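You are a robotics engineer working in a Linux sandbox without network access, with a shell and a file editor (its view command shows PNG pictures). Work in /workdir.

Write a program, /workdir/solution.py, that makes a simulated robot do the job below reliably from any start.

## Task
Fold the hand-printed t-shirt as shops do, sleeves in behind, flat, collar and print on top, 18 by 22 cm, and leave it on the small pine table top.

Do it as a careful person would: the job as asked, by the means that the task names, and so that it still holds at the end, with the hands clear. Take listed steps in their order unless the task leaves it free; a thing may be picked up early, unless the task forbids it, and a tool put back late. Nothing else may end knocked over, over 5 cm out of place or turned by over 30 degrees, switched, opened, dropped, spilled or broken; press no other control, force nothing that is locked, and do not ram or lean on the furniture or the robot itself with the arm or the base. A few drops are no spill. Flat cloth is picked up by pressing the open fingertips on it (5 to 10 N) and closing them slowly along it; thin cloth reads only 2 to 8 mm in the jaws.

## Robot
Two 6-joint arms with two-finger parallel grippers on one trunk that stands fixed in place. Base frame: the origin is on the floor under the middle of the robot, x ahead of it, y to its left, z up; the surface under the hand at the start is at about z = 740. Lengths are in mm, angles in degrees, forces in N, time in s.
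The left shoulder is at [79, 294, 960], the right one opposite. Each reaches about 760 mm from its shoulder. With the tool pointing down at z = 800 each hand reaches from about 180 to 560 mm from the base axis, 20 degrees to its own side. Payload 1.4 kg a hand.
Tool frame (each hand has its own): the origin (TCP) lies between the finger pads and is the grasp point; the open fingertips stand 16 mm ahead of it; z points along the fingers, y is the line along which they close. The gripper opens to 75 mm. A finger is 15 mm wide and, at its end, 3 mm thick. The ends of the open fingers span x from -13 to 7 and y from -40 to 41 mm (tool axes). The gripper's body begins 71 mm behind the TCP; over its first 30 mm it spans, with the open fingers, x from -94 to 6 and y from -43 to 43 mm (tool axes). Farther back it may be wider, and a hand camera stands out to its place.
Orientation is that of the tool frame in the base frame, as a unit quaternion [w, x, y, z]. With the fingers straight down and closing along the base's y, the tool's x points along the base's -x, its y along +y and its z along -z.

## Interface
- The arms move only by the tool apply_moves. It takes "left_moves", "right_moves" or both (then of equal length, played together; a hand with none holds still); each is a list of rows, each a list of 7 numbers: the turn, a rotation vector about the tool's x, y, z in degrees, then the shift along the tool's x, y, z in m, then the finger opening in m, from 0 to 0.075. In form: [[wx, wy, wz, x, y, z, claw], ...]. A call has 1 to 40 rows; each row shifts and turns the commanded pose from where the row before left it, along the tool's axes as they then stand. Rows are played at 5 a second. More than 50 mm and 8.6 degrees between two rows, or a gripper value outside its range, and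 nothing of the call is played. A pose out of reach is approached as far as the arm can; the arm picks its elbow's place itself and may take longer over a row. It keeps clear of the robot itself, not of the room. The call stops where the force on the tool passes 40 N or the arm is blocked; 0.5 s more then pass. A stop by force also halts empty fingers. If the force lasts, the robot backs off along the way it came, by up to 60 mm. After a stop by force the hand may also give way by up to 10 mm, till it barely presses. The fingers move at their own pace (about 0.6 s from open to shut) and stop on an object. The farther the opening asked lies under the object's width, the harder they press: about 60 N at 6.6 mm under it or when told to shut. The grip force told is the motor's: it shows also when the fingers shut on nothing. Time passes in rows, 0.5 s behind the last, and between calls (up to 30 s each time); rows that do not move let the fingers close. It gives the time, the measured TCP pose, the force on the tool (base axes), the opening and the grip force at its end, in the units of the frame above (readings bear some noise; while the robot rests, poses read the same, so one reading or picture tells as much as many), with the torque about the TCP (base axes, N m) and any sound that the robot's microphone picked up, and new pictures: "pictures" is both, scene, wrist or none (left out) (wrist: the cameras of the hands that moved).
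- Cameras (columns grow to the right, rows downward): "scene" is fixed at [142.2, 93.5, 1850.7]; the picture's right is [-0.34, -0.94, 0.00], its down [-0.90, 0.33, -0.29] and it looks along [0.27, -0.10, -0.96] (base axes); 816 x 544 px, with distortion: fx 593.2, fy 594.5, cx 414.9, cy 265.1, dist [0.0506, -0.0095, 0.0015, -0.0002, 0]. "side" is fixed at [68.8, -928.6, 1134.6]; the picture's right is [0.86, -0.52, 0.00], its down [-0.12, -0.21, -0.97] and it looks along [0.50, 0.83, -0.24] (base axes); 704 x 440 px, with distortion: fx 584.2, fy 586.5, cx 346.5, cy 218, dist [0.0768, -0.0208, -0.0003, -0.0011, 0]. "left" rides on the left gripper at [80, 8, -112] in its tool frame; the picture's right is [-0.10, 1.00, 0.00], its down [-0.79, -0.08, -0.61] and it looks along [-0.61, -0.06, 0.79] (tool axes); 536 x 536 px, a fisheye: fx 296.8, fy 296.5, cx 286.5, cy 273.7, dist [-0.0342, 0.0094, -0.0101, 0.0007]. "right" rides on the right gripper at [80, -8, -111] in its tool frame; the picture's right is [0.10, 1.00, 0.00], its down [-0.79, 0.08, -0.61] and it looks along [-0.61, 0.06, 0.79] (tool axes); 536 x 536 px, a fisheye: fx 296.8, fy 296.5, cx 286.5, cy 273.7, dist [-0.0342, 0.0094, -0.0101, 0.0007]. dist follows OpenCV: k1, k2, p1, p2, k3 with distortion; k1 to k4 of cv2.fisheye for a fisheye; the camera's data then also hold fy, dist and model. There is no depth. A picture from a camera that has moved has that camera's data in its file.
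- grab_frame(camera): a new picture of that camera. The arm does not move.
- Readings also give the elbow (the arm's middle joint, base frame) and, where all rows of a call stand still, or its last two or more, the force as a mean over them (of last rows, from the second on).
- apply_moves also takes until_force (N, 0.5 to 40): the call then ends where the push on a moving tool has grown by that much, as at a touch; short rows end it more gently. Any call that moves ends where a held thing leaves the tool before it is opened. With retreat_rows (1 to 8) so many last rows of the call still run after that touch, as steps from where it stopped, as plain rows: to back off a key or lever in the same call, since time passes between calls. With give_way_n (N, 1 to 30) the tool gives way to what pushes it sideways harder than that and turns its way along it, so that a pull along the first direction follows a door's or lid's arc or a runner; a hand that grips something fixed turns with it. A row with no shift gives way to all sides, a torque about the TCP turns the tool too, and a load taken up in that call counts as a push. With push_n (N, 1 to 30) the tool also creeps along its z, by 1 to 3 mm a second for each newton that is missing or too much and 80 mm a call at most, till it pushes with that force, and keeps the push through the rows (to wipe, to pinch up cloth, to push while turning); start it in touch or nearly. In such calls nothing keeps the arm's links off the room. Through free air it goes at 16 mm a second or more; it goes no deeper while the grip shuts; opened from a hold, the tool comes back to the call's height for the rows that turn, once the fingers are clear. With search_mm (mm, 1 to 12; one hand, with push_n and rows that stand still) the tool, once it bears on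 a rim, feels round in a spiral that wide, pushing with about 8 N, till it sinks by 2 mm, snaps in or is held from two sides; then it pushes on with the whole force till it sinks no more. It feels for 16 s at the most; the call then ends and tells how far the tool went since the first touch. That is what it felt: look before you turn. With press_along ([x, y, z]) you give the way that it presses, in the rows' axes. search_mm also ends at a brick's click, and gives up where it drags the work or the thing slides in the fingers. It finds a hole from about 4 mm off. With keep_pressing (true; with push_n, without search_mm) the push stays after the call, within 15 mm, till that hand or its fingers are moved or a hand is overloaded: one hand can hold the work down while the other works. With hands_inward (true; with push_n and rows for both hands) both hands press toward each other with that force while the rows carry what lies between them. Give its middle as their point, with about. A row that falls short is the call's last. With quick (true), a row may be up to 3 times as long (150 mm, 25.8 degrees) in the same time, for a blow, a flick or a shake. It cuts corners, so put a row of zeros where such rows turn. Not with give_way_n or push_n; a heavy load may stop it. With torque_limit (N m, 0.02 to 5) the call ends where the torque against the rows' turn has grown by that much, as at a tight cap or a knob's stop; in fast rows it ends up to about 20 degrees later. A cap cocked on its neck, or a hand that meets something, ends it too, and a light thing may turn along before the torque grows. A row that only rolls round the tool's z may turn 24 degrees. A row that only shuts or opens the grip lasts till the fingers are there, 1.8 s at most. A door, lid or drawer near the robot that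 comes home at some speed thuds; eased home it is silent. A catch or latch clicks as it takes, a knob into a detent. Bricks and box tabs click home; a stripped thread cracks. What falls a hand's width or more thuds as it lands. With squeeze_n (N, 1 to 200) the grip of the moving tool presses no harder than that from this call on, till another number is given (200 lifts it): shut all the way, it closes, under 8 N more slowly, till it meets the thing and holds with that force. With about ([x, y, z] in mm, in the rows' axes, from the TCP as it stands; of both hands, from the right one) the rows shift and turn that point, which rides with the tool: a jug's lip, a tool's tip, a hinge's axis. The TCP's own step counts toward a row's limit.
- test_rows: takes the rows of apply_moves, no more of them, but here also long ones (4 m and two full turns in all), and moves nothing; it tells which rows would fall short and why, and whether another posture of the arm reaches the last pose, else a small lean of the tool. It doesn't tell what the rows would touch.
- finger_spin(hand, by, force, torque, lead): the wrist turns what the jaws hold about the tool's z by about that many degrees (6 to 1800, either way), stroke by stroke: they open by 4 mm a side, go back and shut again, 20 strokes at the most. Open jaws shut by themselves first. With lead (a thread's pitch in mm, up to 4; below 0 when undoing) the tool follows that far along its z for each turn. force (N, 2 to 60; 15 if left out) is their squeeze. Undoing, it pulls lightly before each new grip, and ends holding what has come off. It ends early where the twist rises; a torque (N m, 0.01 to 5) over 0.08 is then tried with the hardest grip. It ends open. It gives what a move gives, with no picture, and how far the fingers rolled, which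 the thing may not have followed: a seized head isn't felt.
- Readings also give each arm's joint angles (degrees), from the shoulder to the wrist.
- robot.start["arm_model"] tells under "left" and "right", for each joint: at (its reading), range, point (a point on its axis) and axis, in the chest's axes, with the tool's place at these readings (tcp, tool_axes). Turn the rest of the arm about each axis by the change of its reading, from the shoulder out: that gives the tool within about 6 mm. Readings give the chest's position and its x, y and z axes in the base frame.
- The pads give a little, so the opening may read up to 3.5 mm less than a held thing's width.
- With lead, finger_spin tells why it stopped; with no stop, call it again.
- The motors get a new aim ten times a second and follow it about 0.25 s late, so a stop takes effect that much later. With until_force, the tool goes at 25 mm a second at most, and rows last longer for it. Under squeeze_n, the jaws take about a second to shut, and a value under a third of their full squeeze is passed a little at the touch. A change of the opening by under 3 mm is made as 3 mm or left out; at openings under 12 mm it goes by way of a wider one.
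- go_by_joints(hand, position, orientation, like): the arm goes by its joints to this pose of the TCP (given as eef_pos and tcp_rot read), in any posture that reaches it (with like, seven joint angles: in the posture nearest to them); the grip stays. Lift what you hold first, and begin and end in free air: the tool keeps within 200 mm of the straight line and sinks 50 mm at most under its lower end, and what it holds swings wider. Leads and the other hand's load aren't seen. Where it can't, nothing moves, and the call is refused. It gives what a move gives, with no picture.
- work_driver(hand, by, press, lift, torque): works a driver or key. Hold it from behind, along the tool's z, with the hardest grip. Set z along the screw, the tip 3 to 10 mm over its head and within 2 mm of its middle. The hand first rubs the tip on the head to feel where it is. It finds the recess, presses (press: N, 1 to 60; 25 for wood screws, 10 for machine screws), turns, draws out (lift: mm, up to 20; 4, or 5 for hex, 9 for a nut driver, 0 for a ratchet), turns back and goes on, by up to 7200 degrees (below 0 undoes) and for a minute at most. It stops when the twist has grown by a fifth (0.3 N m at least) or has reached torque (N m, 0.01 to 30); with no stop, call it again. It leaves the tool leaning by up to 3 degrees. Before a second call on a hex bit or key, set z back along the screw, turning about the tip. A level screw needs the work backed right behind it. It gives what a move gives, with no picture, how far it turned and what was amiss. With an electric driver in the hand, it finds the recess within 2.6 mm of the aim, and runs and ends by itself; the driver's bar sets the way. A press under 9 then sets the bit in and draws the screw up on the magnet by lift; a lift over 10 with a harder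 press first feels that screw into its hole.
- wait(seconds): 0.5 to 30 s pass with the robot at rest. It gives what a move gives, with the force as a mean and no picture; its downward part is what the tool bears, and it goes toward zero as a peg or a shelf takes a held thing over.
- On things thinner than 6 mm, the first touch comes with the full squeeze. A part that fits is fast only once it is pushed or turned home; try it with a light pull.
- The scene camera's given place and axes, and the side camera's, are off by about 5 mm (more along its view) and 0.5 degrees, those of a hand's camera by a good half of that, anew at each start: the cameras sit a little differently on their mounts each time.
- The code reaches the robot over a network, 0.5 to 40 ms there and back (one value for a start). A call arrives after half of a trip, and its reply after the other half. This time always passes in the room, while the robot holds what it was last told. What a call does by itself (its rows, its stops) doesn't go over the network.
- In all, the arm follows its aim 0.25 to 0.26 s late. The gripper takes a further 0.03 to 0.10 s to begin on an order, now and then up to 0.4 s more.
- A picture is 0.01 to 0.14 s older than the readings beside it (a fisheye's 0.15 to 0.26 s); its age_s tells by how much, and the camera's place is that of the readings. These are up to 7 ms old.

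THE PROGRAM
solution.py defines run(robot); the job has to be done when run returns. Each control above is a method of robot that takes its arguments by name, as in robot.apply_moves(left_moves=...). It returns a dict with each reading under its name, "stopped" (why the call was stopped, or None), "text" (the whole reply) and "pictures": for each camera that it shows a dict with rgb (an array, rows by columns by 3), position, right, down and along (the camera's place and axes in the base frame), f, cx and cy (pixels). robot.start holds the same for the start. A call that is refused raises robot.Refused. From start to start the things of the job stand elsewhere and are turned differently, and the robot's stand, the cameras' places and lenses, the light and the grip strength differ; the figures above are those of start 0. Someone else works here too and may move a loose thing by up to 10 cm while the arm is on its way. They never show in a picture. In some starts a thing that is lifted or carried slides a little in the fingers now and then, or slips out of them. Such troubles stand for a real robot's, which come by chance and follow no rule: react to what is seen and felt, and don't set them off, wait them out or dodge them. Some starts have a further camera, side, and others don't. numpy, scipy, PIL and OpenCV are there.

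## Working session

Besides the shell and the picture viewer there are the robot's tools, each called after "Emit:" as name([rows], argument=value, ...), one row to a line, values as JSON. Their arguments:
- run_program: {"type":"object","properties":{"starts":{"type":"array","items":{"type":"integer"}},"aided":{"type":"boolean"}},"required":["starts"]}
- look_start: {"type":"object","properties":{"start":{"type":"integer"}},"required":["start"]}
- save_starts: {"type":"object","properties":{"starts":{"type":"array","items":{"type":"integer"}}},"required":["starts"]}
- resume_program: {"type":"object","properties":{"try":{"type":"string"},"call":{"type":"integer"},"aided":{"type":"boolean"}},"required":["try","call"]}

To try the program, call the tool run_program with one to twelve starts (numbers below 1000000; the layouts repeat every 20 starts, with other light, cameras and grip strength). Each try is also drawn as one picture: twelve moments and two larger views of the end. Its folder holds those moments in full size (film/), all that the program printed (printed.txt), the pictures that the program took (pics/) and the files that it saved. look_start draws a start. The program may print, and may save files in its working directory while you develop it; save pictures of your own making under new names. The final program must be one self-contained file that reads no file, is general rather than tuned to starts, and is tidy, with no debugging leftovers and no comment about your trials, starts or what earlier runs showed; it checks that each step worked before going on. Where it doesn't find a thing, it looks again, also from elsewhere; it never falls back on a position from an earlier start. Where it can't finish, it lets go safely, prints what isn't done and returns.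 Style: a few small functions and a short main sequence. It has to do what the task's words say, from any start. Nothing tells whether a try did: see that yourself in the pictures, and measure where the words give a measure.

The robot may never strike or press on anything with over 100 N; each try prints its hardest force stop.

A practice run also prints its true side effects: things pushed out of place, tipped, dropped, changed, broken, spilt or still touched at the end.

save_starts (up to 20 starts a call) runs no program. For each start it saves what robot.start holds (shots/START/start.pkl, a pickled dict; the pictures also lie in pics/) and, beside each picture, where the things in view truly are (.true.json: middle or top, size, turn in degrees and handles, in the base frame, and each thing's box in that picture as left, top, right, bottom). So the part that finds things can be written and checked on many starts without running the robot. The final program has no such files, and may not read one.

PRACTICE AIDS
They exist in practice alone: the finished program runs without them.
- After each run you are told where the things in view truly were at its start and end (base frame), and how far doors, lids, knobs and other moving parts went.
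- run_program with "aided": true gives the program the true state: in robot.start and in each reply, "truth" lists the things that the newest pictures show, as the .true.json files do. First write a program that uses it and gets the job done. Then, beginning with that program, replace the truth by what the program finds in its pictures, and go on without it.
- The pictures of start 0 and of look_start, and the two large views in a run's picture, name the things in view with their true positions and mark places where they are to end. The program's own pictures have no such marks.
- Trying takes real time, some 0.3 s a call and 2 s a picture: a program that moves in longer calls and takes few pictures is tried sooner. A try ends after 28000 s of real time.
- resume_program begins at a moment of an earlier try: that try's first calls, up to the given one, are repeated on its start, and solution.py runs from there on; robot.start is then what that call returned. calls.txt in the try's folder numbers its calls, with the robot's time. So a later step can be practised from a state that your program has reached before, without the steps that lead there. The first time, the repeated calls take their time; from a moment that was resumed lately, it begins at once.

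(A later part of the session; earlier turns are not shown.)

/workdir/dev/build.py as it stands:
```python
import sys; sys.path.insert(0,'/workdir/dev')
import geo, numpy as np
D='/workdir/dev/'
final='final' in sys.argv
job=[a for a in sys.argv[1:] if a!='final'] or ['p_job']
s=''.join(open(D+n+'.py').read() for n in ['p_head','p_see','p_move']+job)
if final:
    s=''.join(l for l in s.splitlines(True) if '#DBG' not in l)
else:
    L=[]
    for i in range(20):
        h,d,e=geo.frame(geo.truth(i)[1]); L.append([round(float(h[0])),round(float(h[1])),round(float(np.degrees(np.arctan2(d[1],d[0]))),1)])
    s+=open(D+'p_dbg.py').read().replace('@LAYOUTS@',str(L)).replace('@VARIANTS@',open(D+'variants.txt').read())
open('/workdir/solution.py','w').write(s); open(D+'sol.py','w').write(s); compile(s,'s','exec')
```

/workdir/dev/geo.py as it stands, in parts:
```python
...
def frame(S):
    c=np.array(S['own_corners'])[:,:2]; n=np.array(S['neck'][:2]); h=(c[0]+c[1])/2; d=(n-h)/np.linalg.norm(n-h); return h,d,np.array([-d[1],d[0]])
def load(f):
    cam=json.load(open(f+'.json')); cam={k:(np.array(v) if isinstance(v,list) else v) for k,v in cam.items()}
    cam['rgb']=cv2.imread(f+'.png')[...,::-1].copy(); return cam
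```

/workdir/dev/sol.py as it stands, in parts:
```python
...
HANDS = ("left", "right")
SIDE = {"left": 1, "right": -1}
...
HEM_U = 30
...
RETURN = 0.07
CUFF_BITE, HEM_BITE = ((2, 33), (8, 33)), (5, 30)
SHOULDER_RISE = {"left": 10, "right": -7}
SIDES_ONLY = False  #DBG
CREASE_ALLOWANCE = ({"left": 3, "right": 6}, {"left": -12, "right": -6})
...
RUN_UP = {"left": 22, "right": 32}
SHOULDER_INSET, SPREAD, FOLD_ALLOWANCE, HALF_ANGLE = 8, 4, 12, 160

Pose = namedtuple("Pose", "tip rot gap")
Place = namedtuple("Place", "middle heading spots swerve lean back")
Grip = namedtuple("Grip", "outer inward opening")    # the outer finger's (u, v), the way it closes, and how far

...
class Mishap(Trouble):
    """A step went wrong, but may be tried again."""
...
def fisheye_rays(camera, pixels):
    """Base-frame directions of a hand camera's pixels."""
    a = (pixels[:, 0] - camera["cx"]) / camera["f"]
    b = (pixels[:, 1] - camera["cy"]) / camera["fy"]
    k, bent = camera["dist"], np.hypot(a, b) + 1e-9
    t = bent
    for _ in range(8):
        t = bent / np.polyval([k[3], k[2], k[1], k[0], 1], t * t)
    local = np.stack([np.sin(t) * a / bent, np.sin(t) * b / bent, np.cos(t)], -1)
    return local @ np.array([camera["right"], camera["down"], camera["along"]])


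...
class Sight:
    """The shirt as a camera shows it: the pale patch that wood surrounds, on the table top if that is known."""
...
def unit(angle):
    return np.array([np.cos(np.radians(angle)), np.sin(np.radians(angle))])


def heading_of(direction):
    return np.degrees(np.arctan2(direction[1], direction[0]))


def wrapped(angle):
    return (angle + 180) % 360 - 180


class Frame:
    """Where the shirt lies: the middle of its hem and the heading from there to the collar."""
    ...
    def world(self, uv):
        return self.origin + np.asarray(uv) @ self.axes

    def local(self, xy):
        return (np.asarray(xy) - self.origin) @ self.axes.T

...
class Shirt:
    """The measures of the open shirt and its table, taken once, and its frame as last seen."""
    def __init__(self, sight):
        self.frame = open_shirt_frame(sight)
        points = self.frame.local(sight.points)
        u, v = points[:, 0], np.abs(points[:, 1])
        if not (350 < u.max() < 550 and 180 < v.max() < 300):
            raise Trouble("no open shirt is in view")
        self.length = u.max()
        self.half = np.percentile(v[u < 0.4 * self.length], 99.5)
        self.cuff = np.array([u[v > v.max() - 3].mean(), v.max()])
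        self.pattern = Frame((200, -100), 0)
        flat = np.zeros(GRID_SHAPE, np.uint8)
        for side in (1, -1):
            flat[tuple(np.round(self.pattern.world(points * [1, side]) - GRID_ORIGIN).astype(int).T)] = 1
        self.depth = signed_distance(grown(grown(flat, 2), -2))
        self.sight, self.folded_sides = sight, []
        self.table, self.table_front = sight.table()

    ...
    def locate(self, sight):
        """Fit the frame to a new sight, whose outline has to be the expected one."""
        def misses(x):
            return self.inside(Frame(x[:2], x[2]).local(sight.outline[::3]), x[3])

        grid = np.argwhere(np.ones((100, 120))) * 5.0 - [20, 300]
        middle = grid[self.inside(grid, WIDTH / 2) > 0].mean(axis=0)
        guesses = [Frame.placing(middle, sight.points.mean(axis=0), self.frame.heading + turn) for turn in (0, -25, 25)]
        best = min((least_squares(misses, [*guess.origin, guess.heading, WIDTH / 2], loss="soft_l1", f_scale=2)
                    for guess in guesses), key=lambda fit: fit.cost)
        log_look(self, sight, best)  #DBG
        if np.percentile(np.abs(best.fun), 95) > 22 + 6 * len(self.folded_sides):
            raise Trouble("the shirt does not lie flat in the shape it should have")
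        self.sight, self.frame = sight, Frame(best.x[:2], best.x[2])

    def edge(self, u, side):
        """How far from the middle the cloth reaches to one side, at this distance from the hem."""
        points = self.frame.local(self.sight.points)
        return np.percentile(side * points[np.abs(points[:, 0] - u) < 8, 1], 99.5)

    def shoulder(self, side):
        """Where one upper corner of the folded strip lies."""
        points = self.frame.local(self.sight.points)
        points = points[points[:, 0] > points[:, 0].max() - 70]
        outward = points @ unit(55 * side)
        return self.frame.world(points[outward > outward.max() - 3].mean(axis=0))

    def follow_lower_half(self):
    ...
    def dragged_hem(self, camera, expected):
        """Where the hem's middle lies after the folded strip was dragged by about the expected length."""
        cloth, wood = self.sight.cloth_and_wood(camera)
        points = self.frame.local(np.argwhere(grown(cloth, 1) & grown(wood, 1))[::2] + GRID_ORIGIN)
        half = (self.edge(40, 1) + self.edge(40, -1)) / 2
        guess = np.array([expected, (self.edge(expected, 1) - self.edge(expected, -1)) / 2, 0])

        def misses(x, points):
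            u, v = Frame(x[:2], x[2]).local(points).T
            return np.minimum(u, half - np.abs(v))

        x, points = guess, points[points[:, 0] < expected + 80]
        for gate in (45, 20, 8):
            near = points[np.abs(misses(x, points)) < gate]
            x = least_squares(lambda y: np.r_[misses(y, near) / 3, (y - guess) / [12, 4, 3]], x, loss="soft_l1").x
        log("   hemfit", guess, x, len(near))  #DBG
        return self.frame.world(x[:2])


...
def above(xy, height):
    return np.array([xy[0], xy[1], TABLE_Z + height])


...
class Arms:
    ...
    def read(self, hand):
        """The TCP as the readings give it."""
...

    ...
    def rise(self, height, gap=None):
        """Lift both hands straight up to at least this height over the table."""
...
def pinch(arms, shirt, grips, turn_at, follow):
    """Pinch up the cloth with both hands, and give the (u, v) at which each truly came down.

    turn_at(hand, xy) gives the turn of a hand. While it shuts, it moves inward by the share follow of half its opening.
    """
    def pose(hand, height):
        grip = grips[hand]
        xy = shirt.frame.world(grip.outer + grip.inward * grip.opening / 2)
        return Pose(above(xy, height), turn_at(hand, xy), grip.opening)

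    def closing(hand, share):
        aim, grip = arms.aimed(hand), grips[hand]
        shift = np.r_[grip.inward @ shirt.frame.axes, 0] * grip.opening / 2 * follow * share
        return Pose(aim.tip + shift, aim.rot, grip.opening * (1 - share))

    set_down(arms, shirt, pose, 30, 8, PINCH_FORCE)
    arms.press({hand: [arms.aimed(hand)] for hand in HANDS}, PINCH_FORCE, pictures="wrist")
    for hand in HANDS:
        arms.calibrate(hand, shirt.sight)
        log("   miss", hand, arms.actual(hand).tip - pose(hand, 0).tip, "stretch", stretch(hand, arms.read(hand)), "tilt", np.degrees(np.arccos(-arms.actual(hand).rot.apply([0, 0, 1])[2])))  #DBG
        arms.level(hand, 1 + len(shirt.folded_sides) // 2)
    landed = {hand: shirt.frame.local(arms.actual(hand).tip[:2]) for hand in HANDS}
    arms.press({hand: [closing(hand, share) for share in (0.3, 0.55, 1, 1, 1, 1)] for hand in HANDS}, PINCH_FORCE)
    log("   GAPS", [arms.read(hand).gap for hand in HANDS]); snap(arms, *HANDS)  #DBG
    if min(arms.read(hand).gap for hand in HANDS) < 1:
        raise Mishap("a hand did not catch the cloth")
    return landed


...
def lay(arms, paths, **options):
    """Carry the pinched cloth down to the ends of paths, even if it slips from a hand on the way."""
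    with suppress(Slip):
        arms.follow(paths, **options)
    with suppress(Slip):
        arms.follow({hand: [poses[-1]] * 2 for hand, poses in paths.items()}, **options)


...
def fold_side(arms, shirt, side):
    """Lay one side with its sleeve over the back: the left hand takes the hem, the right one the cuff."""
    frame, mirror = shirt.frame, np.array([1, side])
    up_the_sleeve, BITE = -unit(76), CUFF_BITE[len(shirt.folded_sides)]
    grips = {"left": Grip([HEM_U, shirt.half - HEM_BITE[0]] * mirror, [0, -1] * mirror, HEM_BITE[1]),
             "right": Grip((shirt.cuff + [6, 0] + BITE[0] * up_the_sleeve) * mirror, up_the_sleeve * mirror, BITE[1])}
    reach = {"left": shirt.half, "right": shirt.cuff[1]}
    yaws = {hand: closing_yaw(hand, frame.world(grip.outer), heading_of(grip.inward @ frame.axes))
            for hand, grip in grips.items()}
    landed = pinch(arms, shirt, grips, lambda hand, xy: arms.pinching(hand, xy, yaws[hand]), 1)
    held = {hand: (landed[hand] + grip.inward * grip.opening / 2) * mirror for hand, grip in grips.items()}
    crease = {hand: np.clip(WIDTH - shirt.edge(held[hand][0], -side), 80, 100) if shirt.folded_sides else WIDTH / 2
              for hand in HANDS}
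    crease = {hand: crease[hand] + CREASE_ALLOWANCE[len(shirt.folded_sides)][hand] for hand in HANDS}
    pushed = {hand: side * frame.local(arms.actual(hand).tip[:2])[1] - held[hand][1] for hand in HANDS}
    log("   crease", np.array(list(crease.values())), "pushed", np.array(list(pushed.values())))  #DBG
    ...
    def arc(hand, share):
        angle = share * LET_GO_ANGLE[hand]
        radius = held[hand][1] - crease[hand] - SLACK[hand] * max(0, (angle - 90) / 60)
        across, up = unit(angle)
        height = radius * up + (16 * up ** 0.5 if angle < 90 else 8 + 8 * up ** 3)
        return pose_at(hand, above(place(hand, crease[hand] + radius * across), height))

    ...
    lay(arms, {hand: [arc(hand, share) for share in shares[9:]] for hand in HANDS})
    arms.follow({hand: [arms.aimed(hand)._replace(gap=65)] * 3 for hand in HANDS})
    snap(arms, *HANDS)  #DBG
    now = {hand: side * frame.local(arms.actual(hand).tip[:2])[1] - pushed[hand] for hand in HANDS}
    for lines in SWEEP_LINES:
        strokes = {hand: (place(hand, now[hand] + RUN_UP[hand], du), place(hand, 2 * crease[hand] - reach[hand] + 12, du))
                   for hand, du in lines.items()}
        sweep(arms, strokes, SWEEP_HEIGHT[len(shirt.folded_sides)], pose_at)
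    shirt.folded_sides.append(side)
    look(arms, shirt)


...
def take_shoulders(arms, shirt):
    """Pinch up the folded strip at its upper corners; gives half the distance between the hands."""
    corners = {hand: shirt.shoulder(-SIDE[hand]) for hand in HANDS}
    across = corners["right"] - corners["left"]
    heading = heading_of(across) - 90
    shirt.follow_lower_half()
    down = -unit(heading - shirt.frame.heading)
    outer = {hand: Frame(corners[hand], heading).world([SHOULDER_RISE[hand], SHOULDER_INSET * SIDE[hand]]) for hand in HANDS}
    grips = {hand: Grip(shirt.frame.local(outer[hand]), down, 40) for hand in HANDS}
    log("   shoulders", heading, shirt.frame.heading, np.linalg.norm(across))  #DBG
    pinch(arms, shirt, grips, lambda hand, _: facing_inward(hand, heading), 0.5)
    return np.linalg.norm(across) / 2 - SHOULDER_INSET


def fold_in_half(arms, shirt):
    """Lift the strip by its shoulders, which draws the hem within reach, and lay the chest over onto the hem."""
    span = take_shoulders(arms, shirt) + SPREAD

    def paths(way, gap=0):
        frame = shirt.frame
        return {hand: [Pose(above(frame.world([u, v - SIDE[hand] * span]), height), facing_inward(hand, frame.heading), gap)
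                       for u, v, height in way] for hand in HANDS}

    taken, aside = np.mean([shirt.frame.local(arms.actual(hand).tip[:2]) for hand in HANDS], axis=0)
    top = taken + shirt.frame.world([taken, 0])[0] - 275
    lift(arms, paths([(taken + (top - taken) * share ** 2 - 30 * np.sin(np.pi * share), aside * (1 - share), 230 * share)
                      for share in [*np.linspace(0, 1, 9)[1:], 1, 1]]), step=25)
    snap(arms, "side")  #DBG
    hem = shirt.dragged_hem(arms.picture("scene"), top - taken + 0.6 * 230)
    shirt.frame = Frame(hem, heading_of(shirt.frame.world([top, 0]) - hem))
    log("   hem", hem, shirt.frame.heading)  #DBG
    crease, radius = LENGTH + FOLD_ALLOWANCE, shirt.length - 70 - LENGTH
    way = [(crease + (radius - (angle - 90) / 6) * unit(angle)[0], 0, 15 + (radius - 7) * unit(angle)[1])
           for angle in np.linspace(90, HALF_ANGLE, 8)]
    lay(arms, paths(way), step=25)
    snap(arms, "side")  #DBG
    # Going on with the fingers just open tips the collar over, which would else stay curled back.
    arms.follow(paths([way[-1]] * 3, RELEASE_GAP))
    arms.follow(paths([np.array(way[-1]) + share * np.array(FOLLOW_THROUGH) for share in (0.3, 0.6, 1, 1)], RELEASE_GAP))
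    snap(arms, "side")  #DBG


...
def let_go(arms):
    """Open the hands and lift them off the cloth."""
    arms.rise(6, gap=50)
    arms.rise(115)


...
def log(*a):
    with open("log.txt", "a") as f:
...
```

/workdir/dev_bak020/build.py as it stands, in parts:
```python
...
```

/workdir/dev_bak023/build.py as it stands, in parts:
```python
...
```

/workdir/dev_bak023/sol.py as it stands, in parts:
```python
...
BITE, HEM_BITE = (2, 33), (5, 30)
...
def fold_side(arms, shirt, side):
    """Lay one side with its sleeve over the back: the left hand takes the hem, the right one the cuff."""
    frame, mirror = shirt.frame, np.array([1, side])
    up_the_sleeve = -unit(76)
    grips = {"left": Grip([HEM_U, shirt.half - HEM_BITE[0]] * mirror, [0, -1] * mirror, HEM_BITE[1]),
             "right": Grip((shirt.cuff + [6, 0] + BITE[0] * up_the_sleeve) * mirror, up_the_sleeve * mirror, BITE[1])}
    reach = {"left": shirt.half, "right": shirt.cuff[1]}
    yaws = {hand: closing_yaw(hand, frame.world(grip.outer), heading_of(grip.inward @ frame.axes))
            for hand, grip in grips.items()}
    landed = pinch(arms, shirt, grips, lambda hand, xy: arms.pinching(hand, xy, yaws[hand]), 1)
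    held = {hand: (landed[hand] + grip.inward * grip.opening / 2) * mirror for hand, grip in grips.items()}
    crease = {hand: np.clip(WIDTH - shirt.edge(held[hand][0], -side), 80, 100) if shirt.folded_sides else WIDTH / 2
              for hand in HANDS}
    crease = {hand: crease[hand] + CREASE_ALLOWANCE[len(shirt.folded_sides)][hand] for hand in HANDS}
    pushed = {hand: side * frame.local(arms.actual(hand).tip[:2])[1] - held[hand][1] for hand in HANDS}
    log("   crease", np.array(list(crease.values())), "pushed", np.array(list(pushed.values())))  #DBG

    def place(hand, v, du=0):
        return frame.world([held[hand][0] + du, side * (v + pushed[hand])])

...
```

View /workdir/dev/a.png

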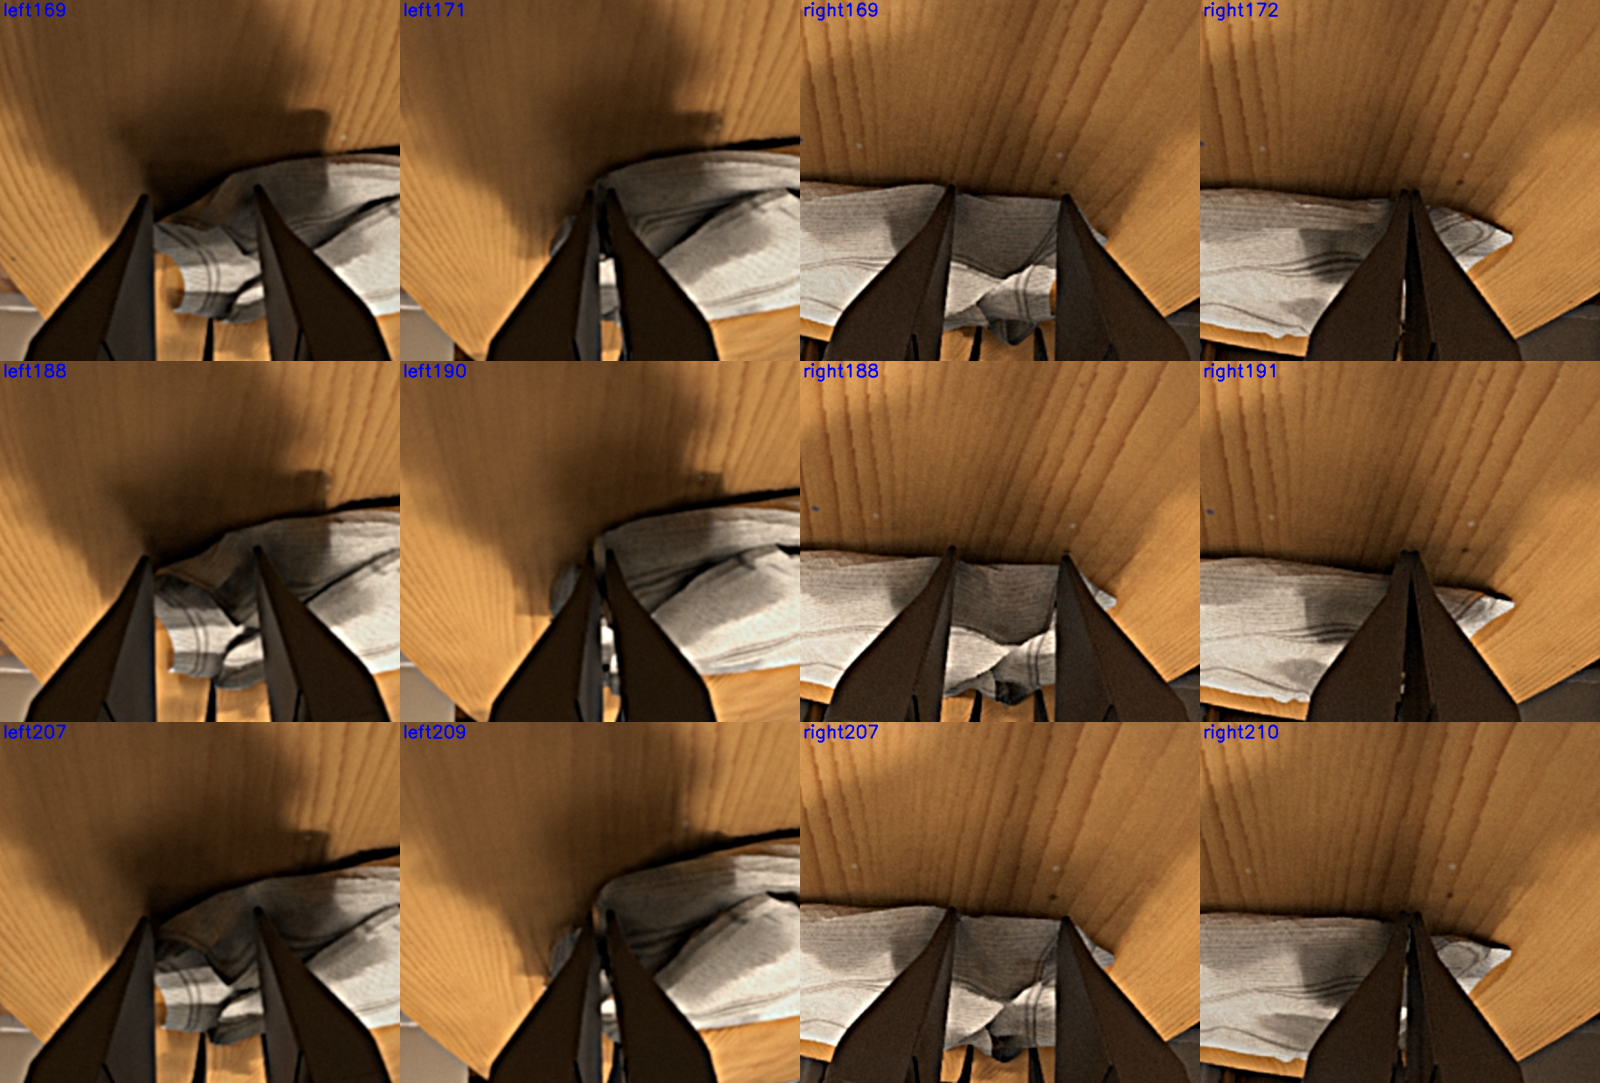

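```bash
cd /workdir && python3 - <<'E'
def sub(p,a,b):
    s=open(p).read(); assert s.count(a)==1,(p,a,s.count(a)); open(p,'w').write(s.replace(a,b))
H,S,M,J=['dev/p_%s.py'%n for n in ('head','see','move','job')]
sub(H,'CUFF_BITE, HEM_BITE = ((2, 33), (8, 33)), (5, 30)','CUFF_BITE, HEM_BITE = (2, 33), (5, 30)\nCUFF_DIP = (0, 3)\nLAY_BLEND = 0.5\nFORCED = []  #DBG')
sub(H,'SHOULDER_RISE = {"left": 10, "right": -7}','SHOULDER_RISE = {"left": 10, "right": -7}\nSHOULDER_INSET = {"left": 8, "right": 13}')
sub(H,'SHOULDER_INSET, SPREAD, FOLD_ALLOWANCE, HALF_ANGLE = 8, 4, 12, 160','SPREAD, FOLD_ALLOWANCE, HALF_ANGLE = 4, 12, 160')
sub(H,'''Grip = namedtuple("Grip", "outer inward opening")    # the outer finger's (u, v), the way it closes, and how far''',
 '''Grip = namedtuple("Grip", "outer inward opening dip", defaults=[0])    # the outer finger's (u, v), the way it closes, and how far''')
sub(M,'for _ in range(8):\n            before','for _ in range(16):\n            before')
# seeing
sub(S,'''        self.sight, self.folded_sides = sight, []
''','''        self.sight, self.folded_sides, self.crease = sight, [], None
''')
sub(S,'''local(sight.outline[::3]), x[3])''','''local(sight.outline[::3]), self.crease or x[3])''')
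sub(S,'''        self.sight, self.frame = sight, Frame(best.x[:2], best.x[2])
''','''        self.sight, self.frame, self.crease = sight, Frame(best.x[:2], best.x[2]), self.crease or best.x[3]

    def note_fold(self, side):
        self.folded_sides, self.crease = [*self.folded_sides, side], None
''')
sub(S,'''    def shoulder(self, side):
        """Where one upper corner of the folded strip lies."""
        points = self.frame.local(self.sight.points)
        points = points[points[:, 0] > points[:, 0].max() - 70]
        outward = points @ unit(55 * side)
        return self.frame.world(points[outward > outward.max() - 3].mean(axis=0))
''','''    def corner(self, heading, within):
        """The (u, v) of the corner that points along a heading on the shirt, within this distance of the collar's end."""
        points = self.frame.local(self.sight.points)
        points = points[points[:, 0] > points[:, 0].max() - within]
        outward = points @ unit(heading)
        return points[outward > outward.max() - 3].mean(axis=0)
''')
sub(S,'''        self.cuff = np.array([u[v > v.max() - 3].mean(), v.max()])
''','''        self.span = v.max()
''')
sub(S,'''        return self.frame.world(x[:2])
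''','''        return Frame(self.frame.world(x[:2]), self.frame.heading + x[2])
''')
# job
sub(J,'''        return Pose(above(xy, height), turn_at(hand, xy), grip.opening)
''','''        dip = Rotation.from_rotvec(grip.dip * np.cross(grip.inward @ shirt.frame.axes @ np.eye(2, 3), [0, 0, 1]), degrees=True)
        return Pose(above(xy, height), dip * turn_at(hand, xy), grip.opening)
''')
sub(J,'''    if min(arms.read(hand).gap for hand in HANDS) < 1:
''','''    if len(shirt.folded_sides) in FORCED: FORCED.remove(len(shirt.folded_sides)); raise Mishap("forced")  #DBG
    if min(arms.read(hand).gap for hand in HANDS) < 0.7 * (1 + len(shirt.folded_sides) // 2):
''')
sub(J,'''    up_the_sleeve, BITE = -unit(76), CUFF_BITE[len(shirt.folded_sides)]
    grips = {"left": Grip([HEM_U, shirt.half - HEM_BITE[0]] * mirror, [0, -1] * mirror, HEM_BITE[1]),
             "right": Grip((shirt.cuff + [6, 0] + BITE[0] * up_the_sleeve) * mirror, up_the_sleeve * mirror, BITE[1])}
    reach = {"left": shirt.half, "right": shirt.cuff[1]}
''','''    up_the_sleeve = -unit(76)
    hem, cuff = shirt.edge(HEM_U, side), shirt.corner(76 * side, 200) * mirror + [6, 2]
    grips = {"left": Grip([HEM_U, hem - HEM_BITE[0]] * mirror, [0, -1] * mirror, HEM_BITE[1]),
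             "right": Grip((cuff + CUFF_BITE[0] * up_the_sleeve) * mirror, up_the_sleeve * mirror, CUFF_BITE[1],
                           CUFF_DIP[len(shirt.folded_sides)])}
    reach = {"left": shirt.half, "right": shirt.span}
    pleat = {"left": shirt.half - hem, "right": shirt.span - cuff[1]}
    log("   pleat", np.array(list(pleat.values())), cuff)  #DBG
''')
sub(J,'''radius = held[hand][1] - crease[hand]''','''radius = held[hand][1] + pleat[hand] - crease[hand]''')
sub(J,'''    shirt.folded_sides.append(side)
''','''    shirt.note_fold(side)
''')
sub(J,'''corners = {hand: shirt.shoulder(-SIDE[hand]) for hand in HANDS}''','''corners = {hand: shirt.frame.world(shirt.corner(-55 * SIDE[hand], 70)) for hand in HANDS}''')
sub(J,'''SHOULDER_INSET * SIDE[hand]''','''SHOULDER_INSET[hand] * SIDE[hand]''')
sub(J,'''np.linalg.norm(across) / 2 - SHOULDER_INSET
''','''(np.linalg.norm(across) - sum(SHOULDER_INSET.values())) / 2
''')
sub(J,'''    shirt.frame = Frame(hem, heading_of(shirt.frame.world([top, 0]) - hem))
    log("   hem", hem, shirt.frame.heading)  #DBG
''','''    hands = shirt.frame.world([top, 0])
    shirt.frame = Frame(hem.origin, hem.heading + (1 - LAY_BLEND) * wrapped(heading_of(hands - hem.origin) - hem.heading))
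    aside = shirt.frame.local(hands)[1]
    log("   hem", hem.origin, shirt.frame.heading, hem.heading, aside)  #DBG
''')
sub(J,'''unit(angle)[0], 0, 15''','''unit(angle)[0], aside * (HALF_ANGLE - angle) / (HALF_ANGLE - 70), 15''')
sub(J,'''    arms.rise(6, gap=50)
''','''    with suppress(Slip):
        arms.rise(25)
    arms.rise(25, gap=40)
''')
V={0:{'LAY_BLEND':1,'FORCED':[1]},8:{'LAY_BLEND':1},10:{'LAY_BLEND':0.5,'FORCED':[0]},17:{'LAY_BLEND':0.5,'FORCED':[1]},2:{'LAY_BLEND':0.5},1:{'LAY_BLEND':1},18:{'LAY_BLEND':1},15:{'LAY_BLEND':1},9:{'LAY_BLEND':0.5},13:{'LAY_BLEND':0.5,'FORCED':[2]},14:{'LAY_BLEND':1,'FORCED':[0,1]},19:{'LAY_BLEND':0.5}}
open('dev/variants.txt','w').write(str(V))
E
grep -n "shirt.cuff\|\.shoulder(" dev/p_*.py; python3 dev/build.py; python3 - <<'E'
import sys,glob,json; sys.path.insert(0,'/workdir/dev')
import cv2,numpy as np
import sol; from sol import *
sol.log=lambda *a:None; sol.log_look=lambda *a:None
def cam(f):
    c=json.load(open(f[:-4]+'.json')); c={k:(np.array(v) if isinstance(v,list) else v) for k,v in c.items()}; c['rgb']=cv2.imread(f)[...,::-1].copy(); return c
for s in (20,28,29,33,35):
    fs=sorted(glob.glob(f'/workdir/runs/024_start{s}/pics/*_scene.png'))
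    sh=Shirt(Sight(cam(fs[1]),743)); p=sh.frame.local(sh.sight.points); v=np.abs(p[:,1]); old=np.array([p[v>v.max()-3,0].mean(),v.max()])
    def show(side): print(s,side,'old',old+[6,0],'new',sh.corner(76*side,200)*[1,side]+[6,2],'hem',round(sh.half,1),round(sh.edge(30,side),1),'crease',sh.crease,round(sh.edge(30,-side)),round(sh.edge(330,-side)))
    sh.locate(Sight(cam(fs[3]),743,sh.table)); show(-1); sh.note_fold(-1)
    sh.locate(Sight(cam(fs[5]),743,sh.table)); sh.locate(Sight(cam(fs[7]),743,sh.table)); show(1)
    if s==29: sh.locate(Sight(cam(fs[9]),743,sh.table)); show(1)
print(Rotation.from_rotvec(3*np.cross(np.array([-1.,0])@np.eye(2,3),[0,0,1]),degrees=True).apply([1,0,0]))
E
```

```text
20 -1 old [342.5 259. ] new [343.9 259.4] hem 166.0 164.1 crease 90.0 164 254
20 1 old [342.5 259. ] new [345.1 258. ] hem 166.0 166.3 crease 95.34527438861879 94 93
28 -1 old [344.5 259.9] new [345.2 259.4] hem 167.0 165.5 crease 90.0 164 254
28 1 old [344.5 259.9] new [345.9 261.3] hem 167.0 168.1 crease 87.18301505701402 91 85
29 -1 old [343.9 260.3] new [343.7 259.8] hem 167.4 163.0 crease 90.0 166 233
29 1 old [343.9 260.3] new [346.  259.2] hem 167.4 173.3 crease 84.63828602360347 88 83
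29 1 old [343.9 260.3] new [360.3 231. ] hem 167.4 148.6 crease 84.63828602360347 81 81Traceback (most recent call last):
  File "<stdin>", line 11, in <module>
  File "/workdir/dev/sol.py", line 292, in locate
    raise Trouble("the shirt does not lie flat in the shape it should have")
sol.Trouble: the shirt does not lie flat in the shape it should have
```

```bash
cd /workdir && python3 - <<'E'
p='dev/p_job.py'; s=open(p).read()
s=s.replace('''pleat = {"left": shirt.half - hem, "right": shirt.span - cuff[1]}''','''pleat = {"left": max(0, shirt.half - hem - 3), "right": max(0, shirt.span - cuff[1] - 3)}''')
s=s.replace('mirror + [6, 2]','mirror + [5, 2]')
open(p,'w').write(s)
E
python3 dev/build.py
```

```text
(no output)
```

Emit:
run_program(starts=[20,28,30,37,22,21,38,35,29,33,34,39], aided=true)

```text
start 20: the program ran to its end; ended at 249 s after 215 calls; force stops 0; side effects: none; picture: runs/025_start20/film.png
truly, at the start (base frame, mm): small pine table top top [520.0, -39.0, 740.0], turned -90.0 degrees; hand-printed t-shirt middle [479.0, -14.0, 742.0], its own corners (two of the hem, then the upper outer ends) [[226.0, -145.0, 742.0], [274.0, 184.0, 742.0], [629.0, 219.0, 743.0], [556.0, -280.0, 743.0]], the middle of its top edge [680.0, -43.0, 742.0], 100% lying open
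truly, at the end (base frame, mm): small pine table top top [520.0, -39.0, 740.0], turned -90.0 degrees; hand-printed t-shirt middle [441.0, -25.0, 753.0], its own corners (two of the hem, then the upper outer ends) [[517.0, 48.0, 753.0], [539.0, -3.0, 751.0], [455.0, 42.0, 757.0], [467.0, -69.0, 760.0]], the middle of its top edge [531.0, 3.0, 753.0], 25% lying open; red boat layer middle [345.0, -550.0, 791.0], turned -90.0 degrees; green dune layer middle [388.0, -549.0, 791.0], turned -90.0 degrees; yellow sky layer middle [429.0, -550.0, 791.0], turned -90.0 degrees; blue wave layer middle [471.0, -550.0, 791.0], turned -90.0 degrees; layer stand middle [450.0, -550.0, 751.0], turned -90.0 degrees; white window layer middle [511.0, -549.0, 791.0], turned -90.0 degrees; tunnel card plinth middle [425.0, -739.0, 750.0], turned -90.0 degrees; purple cliff layer middle [555.0, -549.0, 791.0], turned -90.0 degrees
Trying again: forced.
The folded shirt measures 183 by 217 mm.

start 28: the program ran to its end; ended at 227 s after 195 calls; force stops 0; side effects: none; picture: runs/025_start28/film.png
truly, at the start (base frame, mm): small pine table top top [570.0, -139.0, 740.0], turned -90.0 degrees; hand-printed t-shirt middle [557.0, -195.0, 742.0], its own corners (two of the hem, then the upper outer ends) [[336.0, -375.0, 742.0], [316.0, -43.0, 742.0], [656.0, 64.0, 743.0], [687.0, -439.0, 743.0]], the middle of its top edge [760.0, -182.0, 742.0], 100% lying open; red boat layer middle [395.0, -650.0, 791.0], turned -90.0 degrees; green dune layer middle [438.0, -649.0, 791.0], turned -90.0 degrees; yellow sky layer middle [479.0, -650.0, 791.0], turned -90.0 degrees; blue wave layer middle [521.0, -650.0, 791.0], turned -90.0 degrees
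truly, at the end (base frame, mm): small pine table top top [570.0, -139.0, 740.0], turned -90.0 degrees; hand-printed t-shirt middle [439.0, -43.0, 753.0], its own corners (two of the hem, then the upper outer ends) [[510.0, 36.0, 754.0], [539.0, -20.0, 755.0], [464.0, 8.0, 751.0], [489.0, -94.0, 762.0]], the middle of its top edge [518.0, 13.0, 747.0], 26% lying open; red boat layer middle [395.0, -650.0, 791.0], turned -90.0 degrees; green dune layer middle [438.0, -649.0, 791.0], turned -90.0 degrees; yellow sky layer middle [479.0, -650.0, 791.0], turned -90.0 degrees; blue wave layer middle [521.0, -650.0, 791.0], turned -90.0 degrees; layer stand middle [500.0, -650.0, 751.0], turned -90.0 degrees; white window layer middle [561.0, -649.0, 791.0], turned -90.0 degrees
The folded shirt measures 189 by 223 mm.

start 30: the program ran to its end; ended at 253 s after 214 calls; force stops 0; side effects: none; picture: runs/025_start30/film.png
truly, at the start (base frame, mm): small pine table top top [470.0, -89.0, 740.0], turned -90.0 degrees; hand-printed t-shirt middle [493.0, -71.0, 742.0], its own corners (two of the hem, then the upper outer ends) [[270.0, -248.0, 742.0], [254.0, 85.0, 742.0], [596.0, 187.0, 743.0], [620.0, -317.0, 743.0]], the middle of its top edge [696.0, -61.0, 742.0], 100% lying open
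truly, at the end (base frame, mm): small pine table top top [470.0, -89.0, 740.0], turned -90.0 degrees; hand-printed t-shirt middle [437.0, -28.0, 753.0], its own corners (two of the hem, then the upper outer ends) [[525.0, 48.0, 756.0], [538.0, -6.0, 757.0], [483.0, -44.0, 750.0], [447.0, -73.0, 761.0]], the middle of its top edge [523.0, 22.0, 746.0], 26% lying open; red boat layer middle [295.0, -599.0, 791.0], turned -90.0 degrees; green dune layer middle [339.0, -599.0, 791.0], turned -90.0 degrees; yellow sky layer middle [379.0, -599.0, 791.0], turned -90.0 degrees; blue wave layer middle [421.0, -599.0, 791.0], turned -90.0 degrees; layer stand middle [400.0, -599.0, 751.0], turned -90.0 degrees; white window layer middle [461.0, -599.0, 791.0], turned -90.0 degrees; purple cliff layer middle [505.0, -599.0, 791.0], turned -90.0 degrees; tunnel card plinth middle [375.0, -789.0, 750.0], turned -90.0 degrees
Trying again: forced.
The folded shirt measures 184 by 222 mm.

start 37: the program ran to its end; ended at 253 s after 215 calls; force stops 0; side effects: none; picture: runs/025_start37/film.png
truly, at the start (base frame, mm): small pine table top top [520.0, -89.0, 740.0], turned -90.0 degrees; hand-printed t-shirt middle [515.0, -79.0, 742.0], its own corners (two of the hem, then the upper outer ends) [[336.0, -301.0, 742.0], [247.0, 20.0, 742.0], [559.0, 194.0, 743.0], [693.0, -292.0, 743.0]], the middle of its top edge [710.0, -25.0, 742.0], 100% lying open
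truly, at the end (base frame, mm): small pine table top top [520.0, -89.0, 740.0], turned -90.0 degrees; hand-printed t-shirt middle [444.0, -28.0, 754.0], its own corners (two of the hem, then the upper outer ends) [[536.0, 28.0, 754.0], [523.0, 2.0, 754.0], [468.0, 18.0, 749.0], [459.0, -76.0, 763.0]], the middle of its top edge [533.0, -8.0, 753.0], 25% lying open; red boat layer middle [345.0, -600.0, 791.0], turned -90.0 degrees; green dune layer middle [388.0, -599.0, 791.0], turned -90.0 degrees; yellow sky layer middle [429.0, -600.0, 791.0], turned -90.0 degrees; blue wave layer middle [471.0, -600.0, 791.0], turned -90.0 degrees; layer stand middle [450.0, -600.0, 751.0], turned -90.0 degrees; white window layer middle [511.0, -599.0, 791.0], turned -90.0 degrees; purple cliff layer middle [555.0, -599.0, 791.0], turned -90.0 degrees; tunnel card plinth middle [425.0, -789.0, 750.0], turned -90.0 degrees
Trying again: forced.
The folded shirt measures 181 by 219 mm.

start 22: the program ran to its end; ended at 231 s after 197 calls; force stops 0; side effects: none; picture: runs/025_start22/film.png
truly, at the start (base frame, mm): small pine table top top [570.0, -189.0, 740.0], turned -90.0 degrees; hand-printed t-shirt middle [563.0, -212.0, 742.0], its own corners (two of the hem, then the upper outer ends) [[349.0, -401.0, 742.0], [316.0, -69.0, 742.0], [653.0, 50.0, 743.0], [702.0, -452.0, 743.0]], the middle of its top edge [765.0, -193.0, 742.0], 100% lying open
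truly, at the end (base frame, mm): small pine table top top [570.0, -189.0, 740.0], turned -90.0 degrees; hand-printed t-shirt middle [432.0, -25.0, 753.0], its own corners (two of the hem, then the upper outer ends) [[512.0, 53.0, 756.0], [527.0, 4.0, 754.0], [458.0, 15.0, 745.0], [463.0, -61.0, 757.0]], the middle of its top edge [527.0, 12.0, 752.0], 25% lying open; red boat layer middle [395.0, -700.0, 791.0], turned -90.0 degrees; green dune layer middle [438.0, -699.0, 791.0], turned -90.0 degrees; yellow sky layer middle [479.0, -700.0, 791.0], turned -90.0 degrees; blue wave layer middle [521.0, -700.0, 791.0], turned -90.0 degrees; layer stand middle [500.0, -700.0, 751.0], turned -90.0 degrees
The folded shirt measures 188 by 218 mm.

start 21: the program ran to its end; ended at 227 s after 195 calls; force stops 0; side effects: none; picture: runs/025_start21/film.png
truly, at the start (base frame, mm): small pine table top top [470.0, -139.0, 740.0], turned -90.0 degrees; hand-printed t-shirt middle [438.0, -157.0, 742.0], its own corners (two of the hem, then the upper outer ends) [[210.0, -327.0, 742.0], [204.0, 6.0, 742.0], [549.0, 97.0, 742.0], [557.0, -407.0, 742.0]], the middle of its top edge [641.0, -153.0, 742.0], 100% lying open
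truly, at the end (base frame, mm): small pine table top top [470.0, -139.0, 740.0], turned -90.0 degrees; hand-printed t-shirt middle [438.0, -20.0, 753.0], its own corners (two of the hem, then the upper outer ends) [[532.0, 54.0, 754.0], [549.0, -28.0, 753.0], [477.0, 14.0, 745.0], [446.0, -79.0, 762.0]], the middle of its top edge [527.0, 16.0, 746.0], 26% lying open; red boat layer middle [295.0, -650.0, 791.0], turned -90.0 degrees; green dune layer middle [338.0, -649.0, 791.0], turned -90.0 degrees; yellow sky layer middle [379.0, -650.0, 791.0], turned -90.0 degrees; blue wave layer middle [421.0, -650.0, 791.0], turned -90.0 degrees; layer stand middle [400.0, -650.0, 751.0], turned -90.0 degrees; white window layer middle [461.0, -649.0, 791.0], turned -90.0 degrees; purple cliff layer middle [505.0, -649.0, 791.0], turned -90.0 degrees; tunnel card plinth middle [375.0, -839.0, 750.0], turned -90.0 degrees
The folded shirt measures 189 by 219 mm.

start 38: the program ran to its end; ended at 228 s after 198 calls; force stops 0; side effects: none; picture: runs/025_start38/film.png
truly, at the start (base frame, mm): small pine table top top [470.0, -39.0, 740.0], turned -90.0 degrees; hand-printed t-shirt middle [475.0, -94.0, 742.0], its own corners (two of the hem, then the upper outer ends) [[250.0, -269.0, 742.0], [237.0, 63.0, 742.0], [580.0, 163.0, 743.0], [600.0, -341.0, 743.0]], the middle of its top edge [678.0, -86.0, 742.0], 100% lying open
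truly, at the end (base frame, mm): small pine table top top [470.0, -39.0, 740.0], turned -90.0 degrees; hand-printed t-shirt middle [403.0, -22.0, 755.0], its own corners (two of the hem, then the upper outer ends) [[495.0, 53.0, 755.0], [500.0, 3.0, 755.0], [430.0, 22.0, 752.0], [423.0, -64.0, 759.0]], the middle of its top edge [488.0, 17.0, 748.0], 26% lying open; red boat layer middle [295.0, -550.0, 791.0], turned -90.0 degrees; green dune layer middle [338.0, -549.0, 791.0], turned -90.0 degrees; yellow sky layer middle [379.0, -550.0, 791.0], turned -90.0 degrees; blue wave layer middle [421.0, -550.0, 791.0], turned -90.0 degrees; layer stand middle [400.0, -550.0, 751.0], turned -90.0 degrees; white window layer middle [461.0, -549.0, 791.0], turned -90.0 degrees; purple cliff layer middle [505.0, -549.0, 791.0], turned -90.0 degrees; tunnel card plinth middle [375.0, -739.0, 750.0], turned -90.0 degrees
The folded shirt measures 190 by 217 mm.

start 35: the program ran to its end; ended at 232 s after 196 calls; force stops 0; side effects: none; picture: runs/025_start35/film.png
truly, at the start (base frame, mm): small pine table top top [470.0, 11.0, 740.0], turned -90.0 degrees; hand-printed t-shirt middle [478.0, 11.0, 742.0], its own corners (two of the hem, then the upper outer ends) [[304.0, -215.0, 742.0], [208.0, 104.0, 742.0], [516.0, 286.0, 743.0], [660.0, -198.0, 743.0]], the middle of its top edge [672.0, 69.0, 742.0], 100% lying open
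truly, at the end (base frame, mm): small pine table top top [470.0, 11.0, 740.0], turned -90.0 degrees; hand-printed t-shirt middle [422.0, -26.0, 753.0], its own corners (two of the hem, then the upper outer ends) [[517.0, 46.0, 757.0], [531.0, -39.0, 749.0], [466.0, -31.0, 745.0], [446.0, -81.0, 755.0]], the middle of its top edge [514.0, 20.0, 746.0], 27% lying open; red boat layer middle [295.0, -499.0, 791.0], turned -90.0 degrees; green dune layer middle [339.0, -499.0, 791.0], turned -90.0 degrees; yellow sky layer middle [379.0, -499.0, 791.0], turned -90.0 degrees; blue wave layer middle [421.0, -499.0, 791.0], turned -90.0 degrees; layer stand middle [400.0, -499.0, 751.0], turned -90.0 degrees; white window layer middle [461.0, -499.0, 791.0], turned -90.0 degrees; tunnel card plinth middle [375.0, -689.0, 750.0], turned -90.0 degrees; purple cliff layer middle [505.0, -499.0, 791.0], turned -90.0 degrees
The folded shirt measures 196 by 219 mm.

start 29: the program ran to its end; ended at 224 s after 193 calls; force stops 0; side effects: none; picture: runs/025_start29/film.png
truly, at the start (base frame, mm): small pine table top top [420.0, -39.0, 740.0], turned -90.0 degrees; hand-printed t-shirt middle [437.0, -2.0, 742.0], its own corners (two of the hem, then the upper outer ends) [[195.0, -152.0, 742.0], [218.0, 180.0, 742.0], [569.0, 242.0, 743.0], [534.0, -262.0, 743.0]], the middle of its top edge [639.0, -16.0, 742.0], 100% lying open
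truly, at the end (base frame, mm): small pine table top top [420.0, -39.0, 740.0], turned -90.0 degrees; hand-printed t-shirt middle [439.0, -30.0, 752.0], its own corners (two of the hem, then the upper outer ends) [[527.0, 30.0, 756.0], [539.0, -20.0, 749.0], [458.0, 21.0, 750.0], [463.0, -80.0, 758.0]], the middle of its top edge [530.0, 20.0, 753.0], 26% lying open; red boat layer middle [245.0, -549.0, 791.0], turned -90.0 degrees; green dune layer middle [289.0, -549.0, 791.0], turned -90.0 degrees; yellow sky layer middle [329.0, -549.0, 791.0], turned -90.0 degrees; blue wave layer middle [371.0, -549.0, 791.0], turned -90.0 degrees; layer stand middle [350.0, -549.0, 751.0], turned -90.0 degrees; white window layer middle [411.0, -549.0, 791.0], turned -90.0 degrees; purple cliff layer middle [455.0, -549.0, 791.0], turned -90.0 degrees; tunnel card plinth middle [325.0, -739.0, 750.0], turned -90.0 degrees
The folded shirt measures 187 by 225 mm.

start 33: the program ran to its end; ended at 246 s after 212 calls; force stops 0; side effects: none; picture: runs/025_start33/film.png
truly, at the start (base frame, mm): small pine table top top [470.0, -89.0, 740.0], turned -90.0 degrees; hand-printed t-shirt middle [496.0, -114.0, 742.0], its own corners (two of the hem, then the upper outer ends) [[301.0, -322.0, 742.0], [237.0, 5.0, 742.0], [560.0, 156.0, 743.0], [657.0, -339.0, 743.0]], the middle of its top edge [695.0, -74.0, 742.0], 100% lying open
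truly, at the end (base frame, mm): small pine table top top [470.0, -89.0, 740.0], turned -90.0 degrees; hand-printed t-shirt middle [417.0, -26.0, 752.0], its own corners (two of the hem, then the upper outer ends) [[510.0, 32.0, 756.0], [522.0, -46.0, 749.0], [437.0, 29.0, 752.0], [444.0, -81.0, 754.0]], the middle of its top edge [518.0, 5.0, 748.0], 27% lying open; red boat layer middle [295.0, -600.0, 791.0], turned -90.0 degrees; green dune layer middle [338.0, -599.0, 791.0], turned -90.0 degrees; yellow sky layer middle [379.0, -600.0, 791.0], turned -90.0 degrees; blue wave layer middle [421.0, -600.0, 791.0], turned -90.0 degrees; layer stand middle [400.0, -600.0, 751.0], turned -90.0 degrees; white window layer middle [461.0, -599.0, 791.0], turned -90.0 degrees; purple cliff layer middle [505.0, -599.0, 791.0], turned -90.0 degrees; tunnel card plinth middle [375.0, -789.0, 750.0], turned -90.0 degrees
Trying again: forced.
The folded shirt measures 196 by 224 mm.

start 34: the program ran to its end; ended at 264 s after 228 calls; force stops 0; side effects: none; picture: runs/025_start34/film.png
truly, at the start (base frame, mm): small pine table top top [470.0, -39.0, 740.0], turned -90.0 degrees; hand-printed t-shirt middle [475.0, -9.0, 742.0], its own corners (two of the hem, then the upper outer ends) [[295.0, -231.0, 742.0], [208.0, 91.0, 742.0], [519.0, 264.0, 743.0], [652.0, -223.0, 743.0]], the middle of its top edge [671.0, 44.0, 742.0], 100% lying open
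truly, at the end (base frame, mm): small pine table top top [470.0, -39.0, 740.0], turned -90.0 degrees; hand-printed t-shirt middle [451.0, -21.0, 754.0], its own corners (two of the hem, then the upper outer ends) [[538.0, 46.0, 755.0], [546.0, 1.0, 755.0], [490.0, 25.0, 749.0], [482.0, -69.0, 754.0]], the middle of its top edge [535.0, 37.0, 758.0], 25% lying open; red boat layer middle [295.0, -550.0, 791.0], turned -90.0 degrees; green dune layer middle [338.0, -549.0, 791.0], turned -90.0 degrees; yellow sky layer middle [379.0, -550.0, 791.0], turned -90.0 degrees; blue wave layer middle [421.0, -550.0, 791.0], turned -90.0 degrees; layer stand middle [400.0, -550.0, 751.0], turned -90.0 degrees; white window layer middle [461.0, -549.0, 791.0], turned -90.0 degrees; purple cliff layer middle [505.0, -549.0, 791.0], turned -90.0 degrees; tunnel card plinth middle [375.0, -739.0, 750.0], turned -90.0 degrees
Trying again: forced.
Trying again: forced.
The folded shirt measures 183 by 220 mm.

start 39: the program ran to its end; ended at 232 s after 196 calls; force stops 0; side effects: none; picture: runs/025_start39/film.png
truly, at the start (base frame, mm): small pine table top top [420.0, -139.0, 740.0], turned -90.0 degrees; hand-printed t-shirt middle [440.0, -186.0, 742.0], its own corners (two of the hem, then the upper outer ends) [[171.0, -282.0, 742.0], [263.0, 38.0, 742.0], [620.0, 25.0, 743.0], [481.0, -460.0, 743.0]], the middle of its top edge [635.0, -242.0, 742.0], 100% lying open
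truly, at the end (base frame, mm): small pine table top top [420.0, -139.0, 740.0], turned -90.0 degrees; hand-printed t-shirt middle [423.0, 3.0, 754.0], its own corners (two of the hem, then the upper outer ends) [[520.0, 64.0, 751.0], [523.0, 20.0, 750.0], [431.0, 55.0, 751.0], [446.0, -52.0, 754.0]], the middle of its top edge [523.0, 28.0, 751.0], 25% lying open; red boat layer middle [245.0, -650.0, 791.0], turned -90.0 degrees; green dune layer middle [288.0, -649.0, 791.0], turned -90.0 degrees; yellow sky layer middle [329.0, -650.0, 791.0], turned -90.0 degrees; blue wave layer middle [371.0, -650.0, 791.0], turned -90.0 degrees; layer stand middle [350.0, -650.0, 751.0], turned -90.0 degrees; white window layer middle [411.0, -649.0, 791.0], turned -90.0 degrees; purple cliff layer middle [455.0, -649.0, 791.0], turned -90.0 degrees; tunnel card plinth middle [325.0, -839.0, 750.0], turned -90.0 degrees
The folded shirt measures 184 by 218 mm.
```

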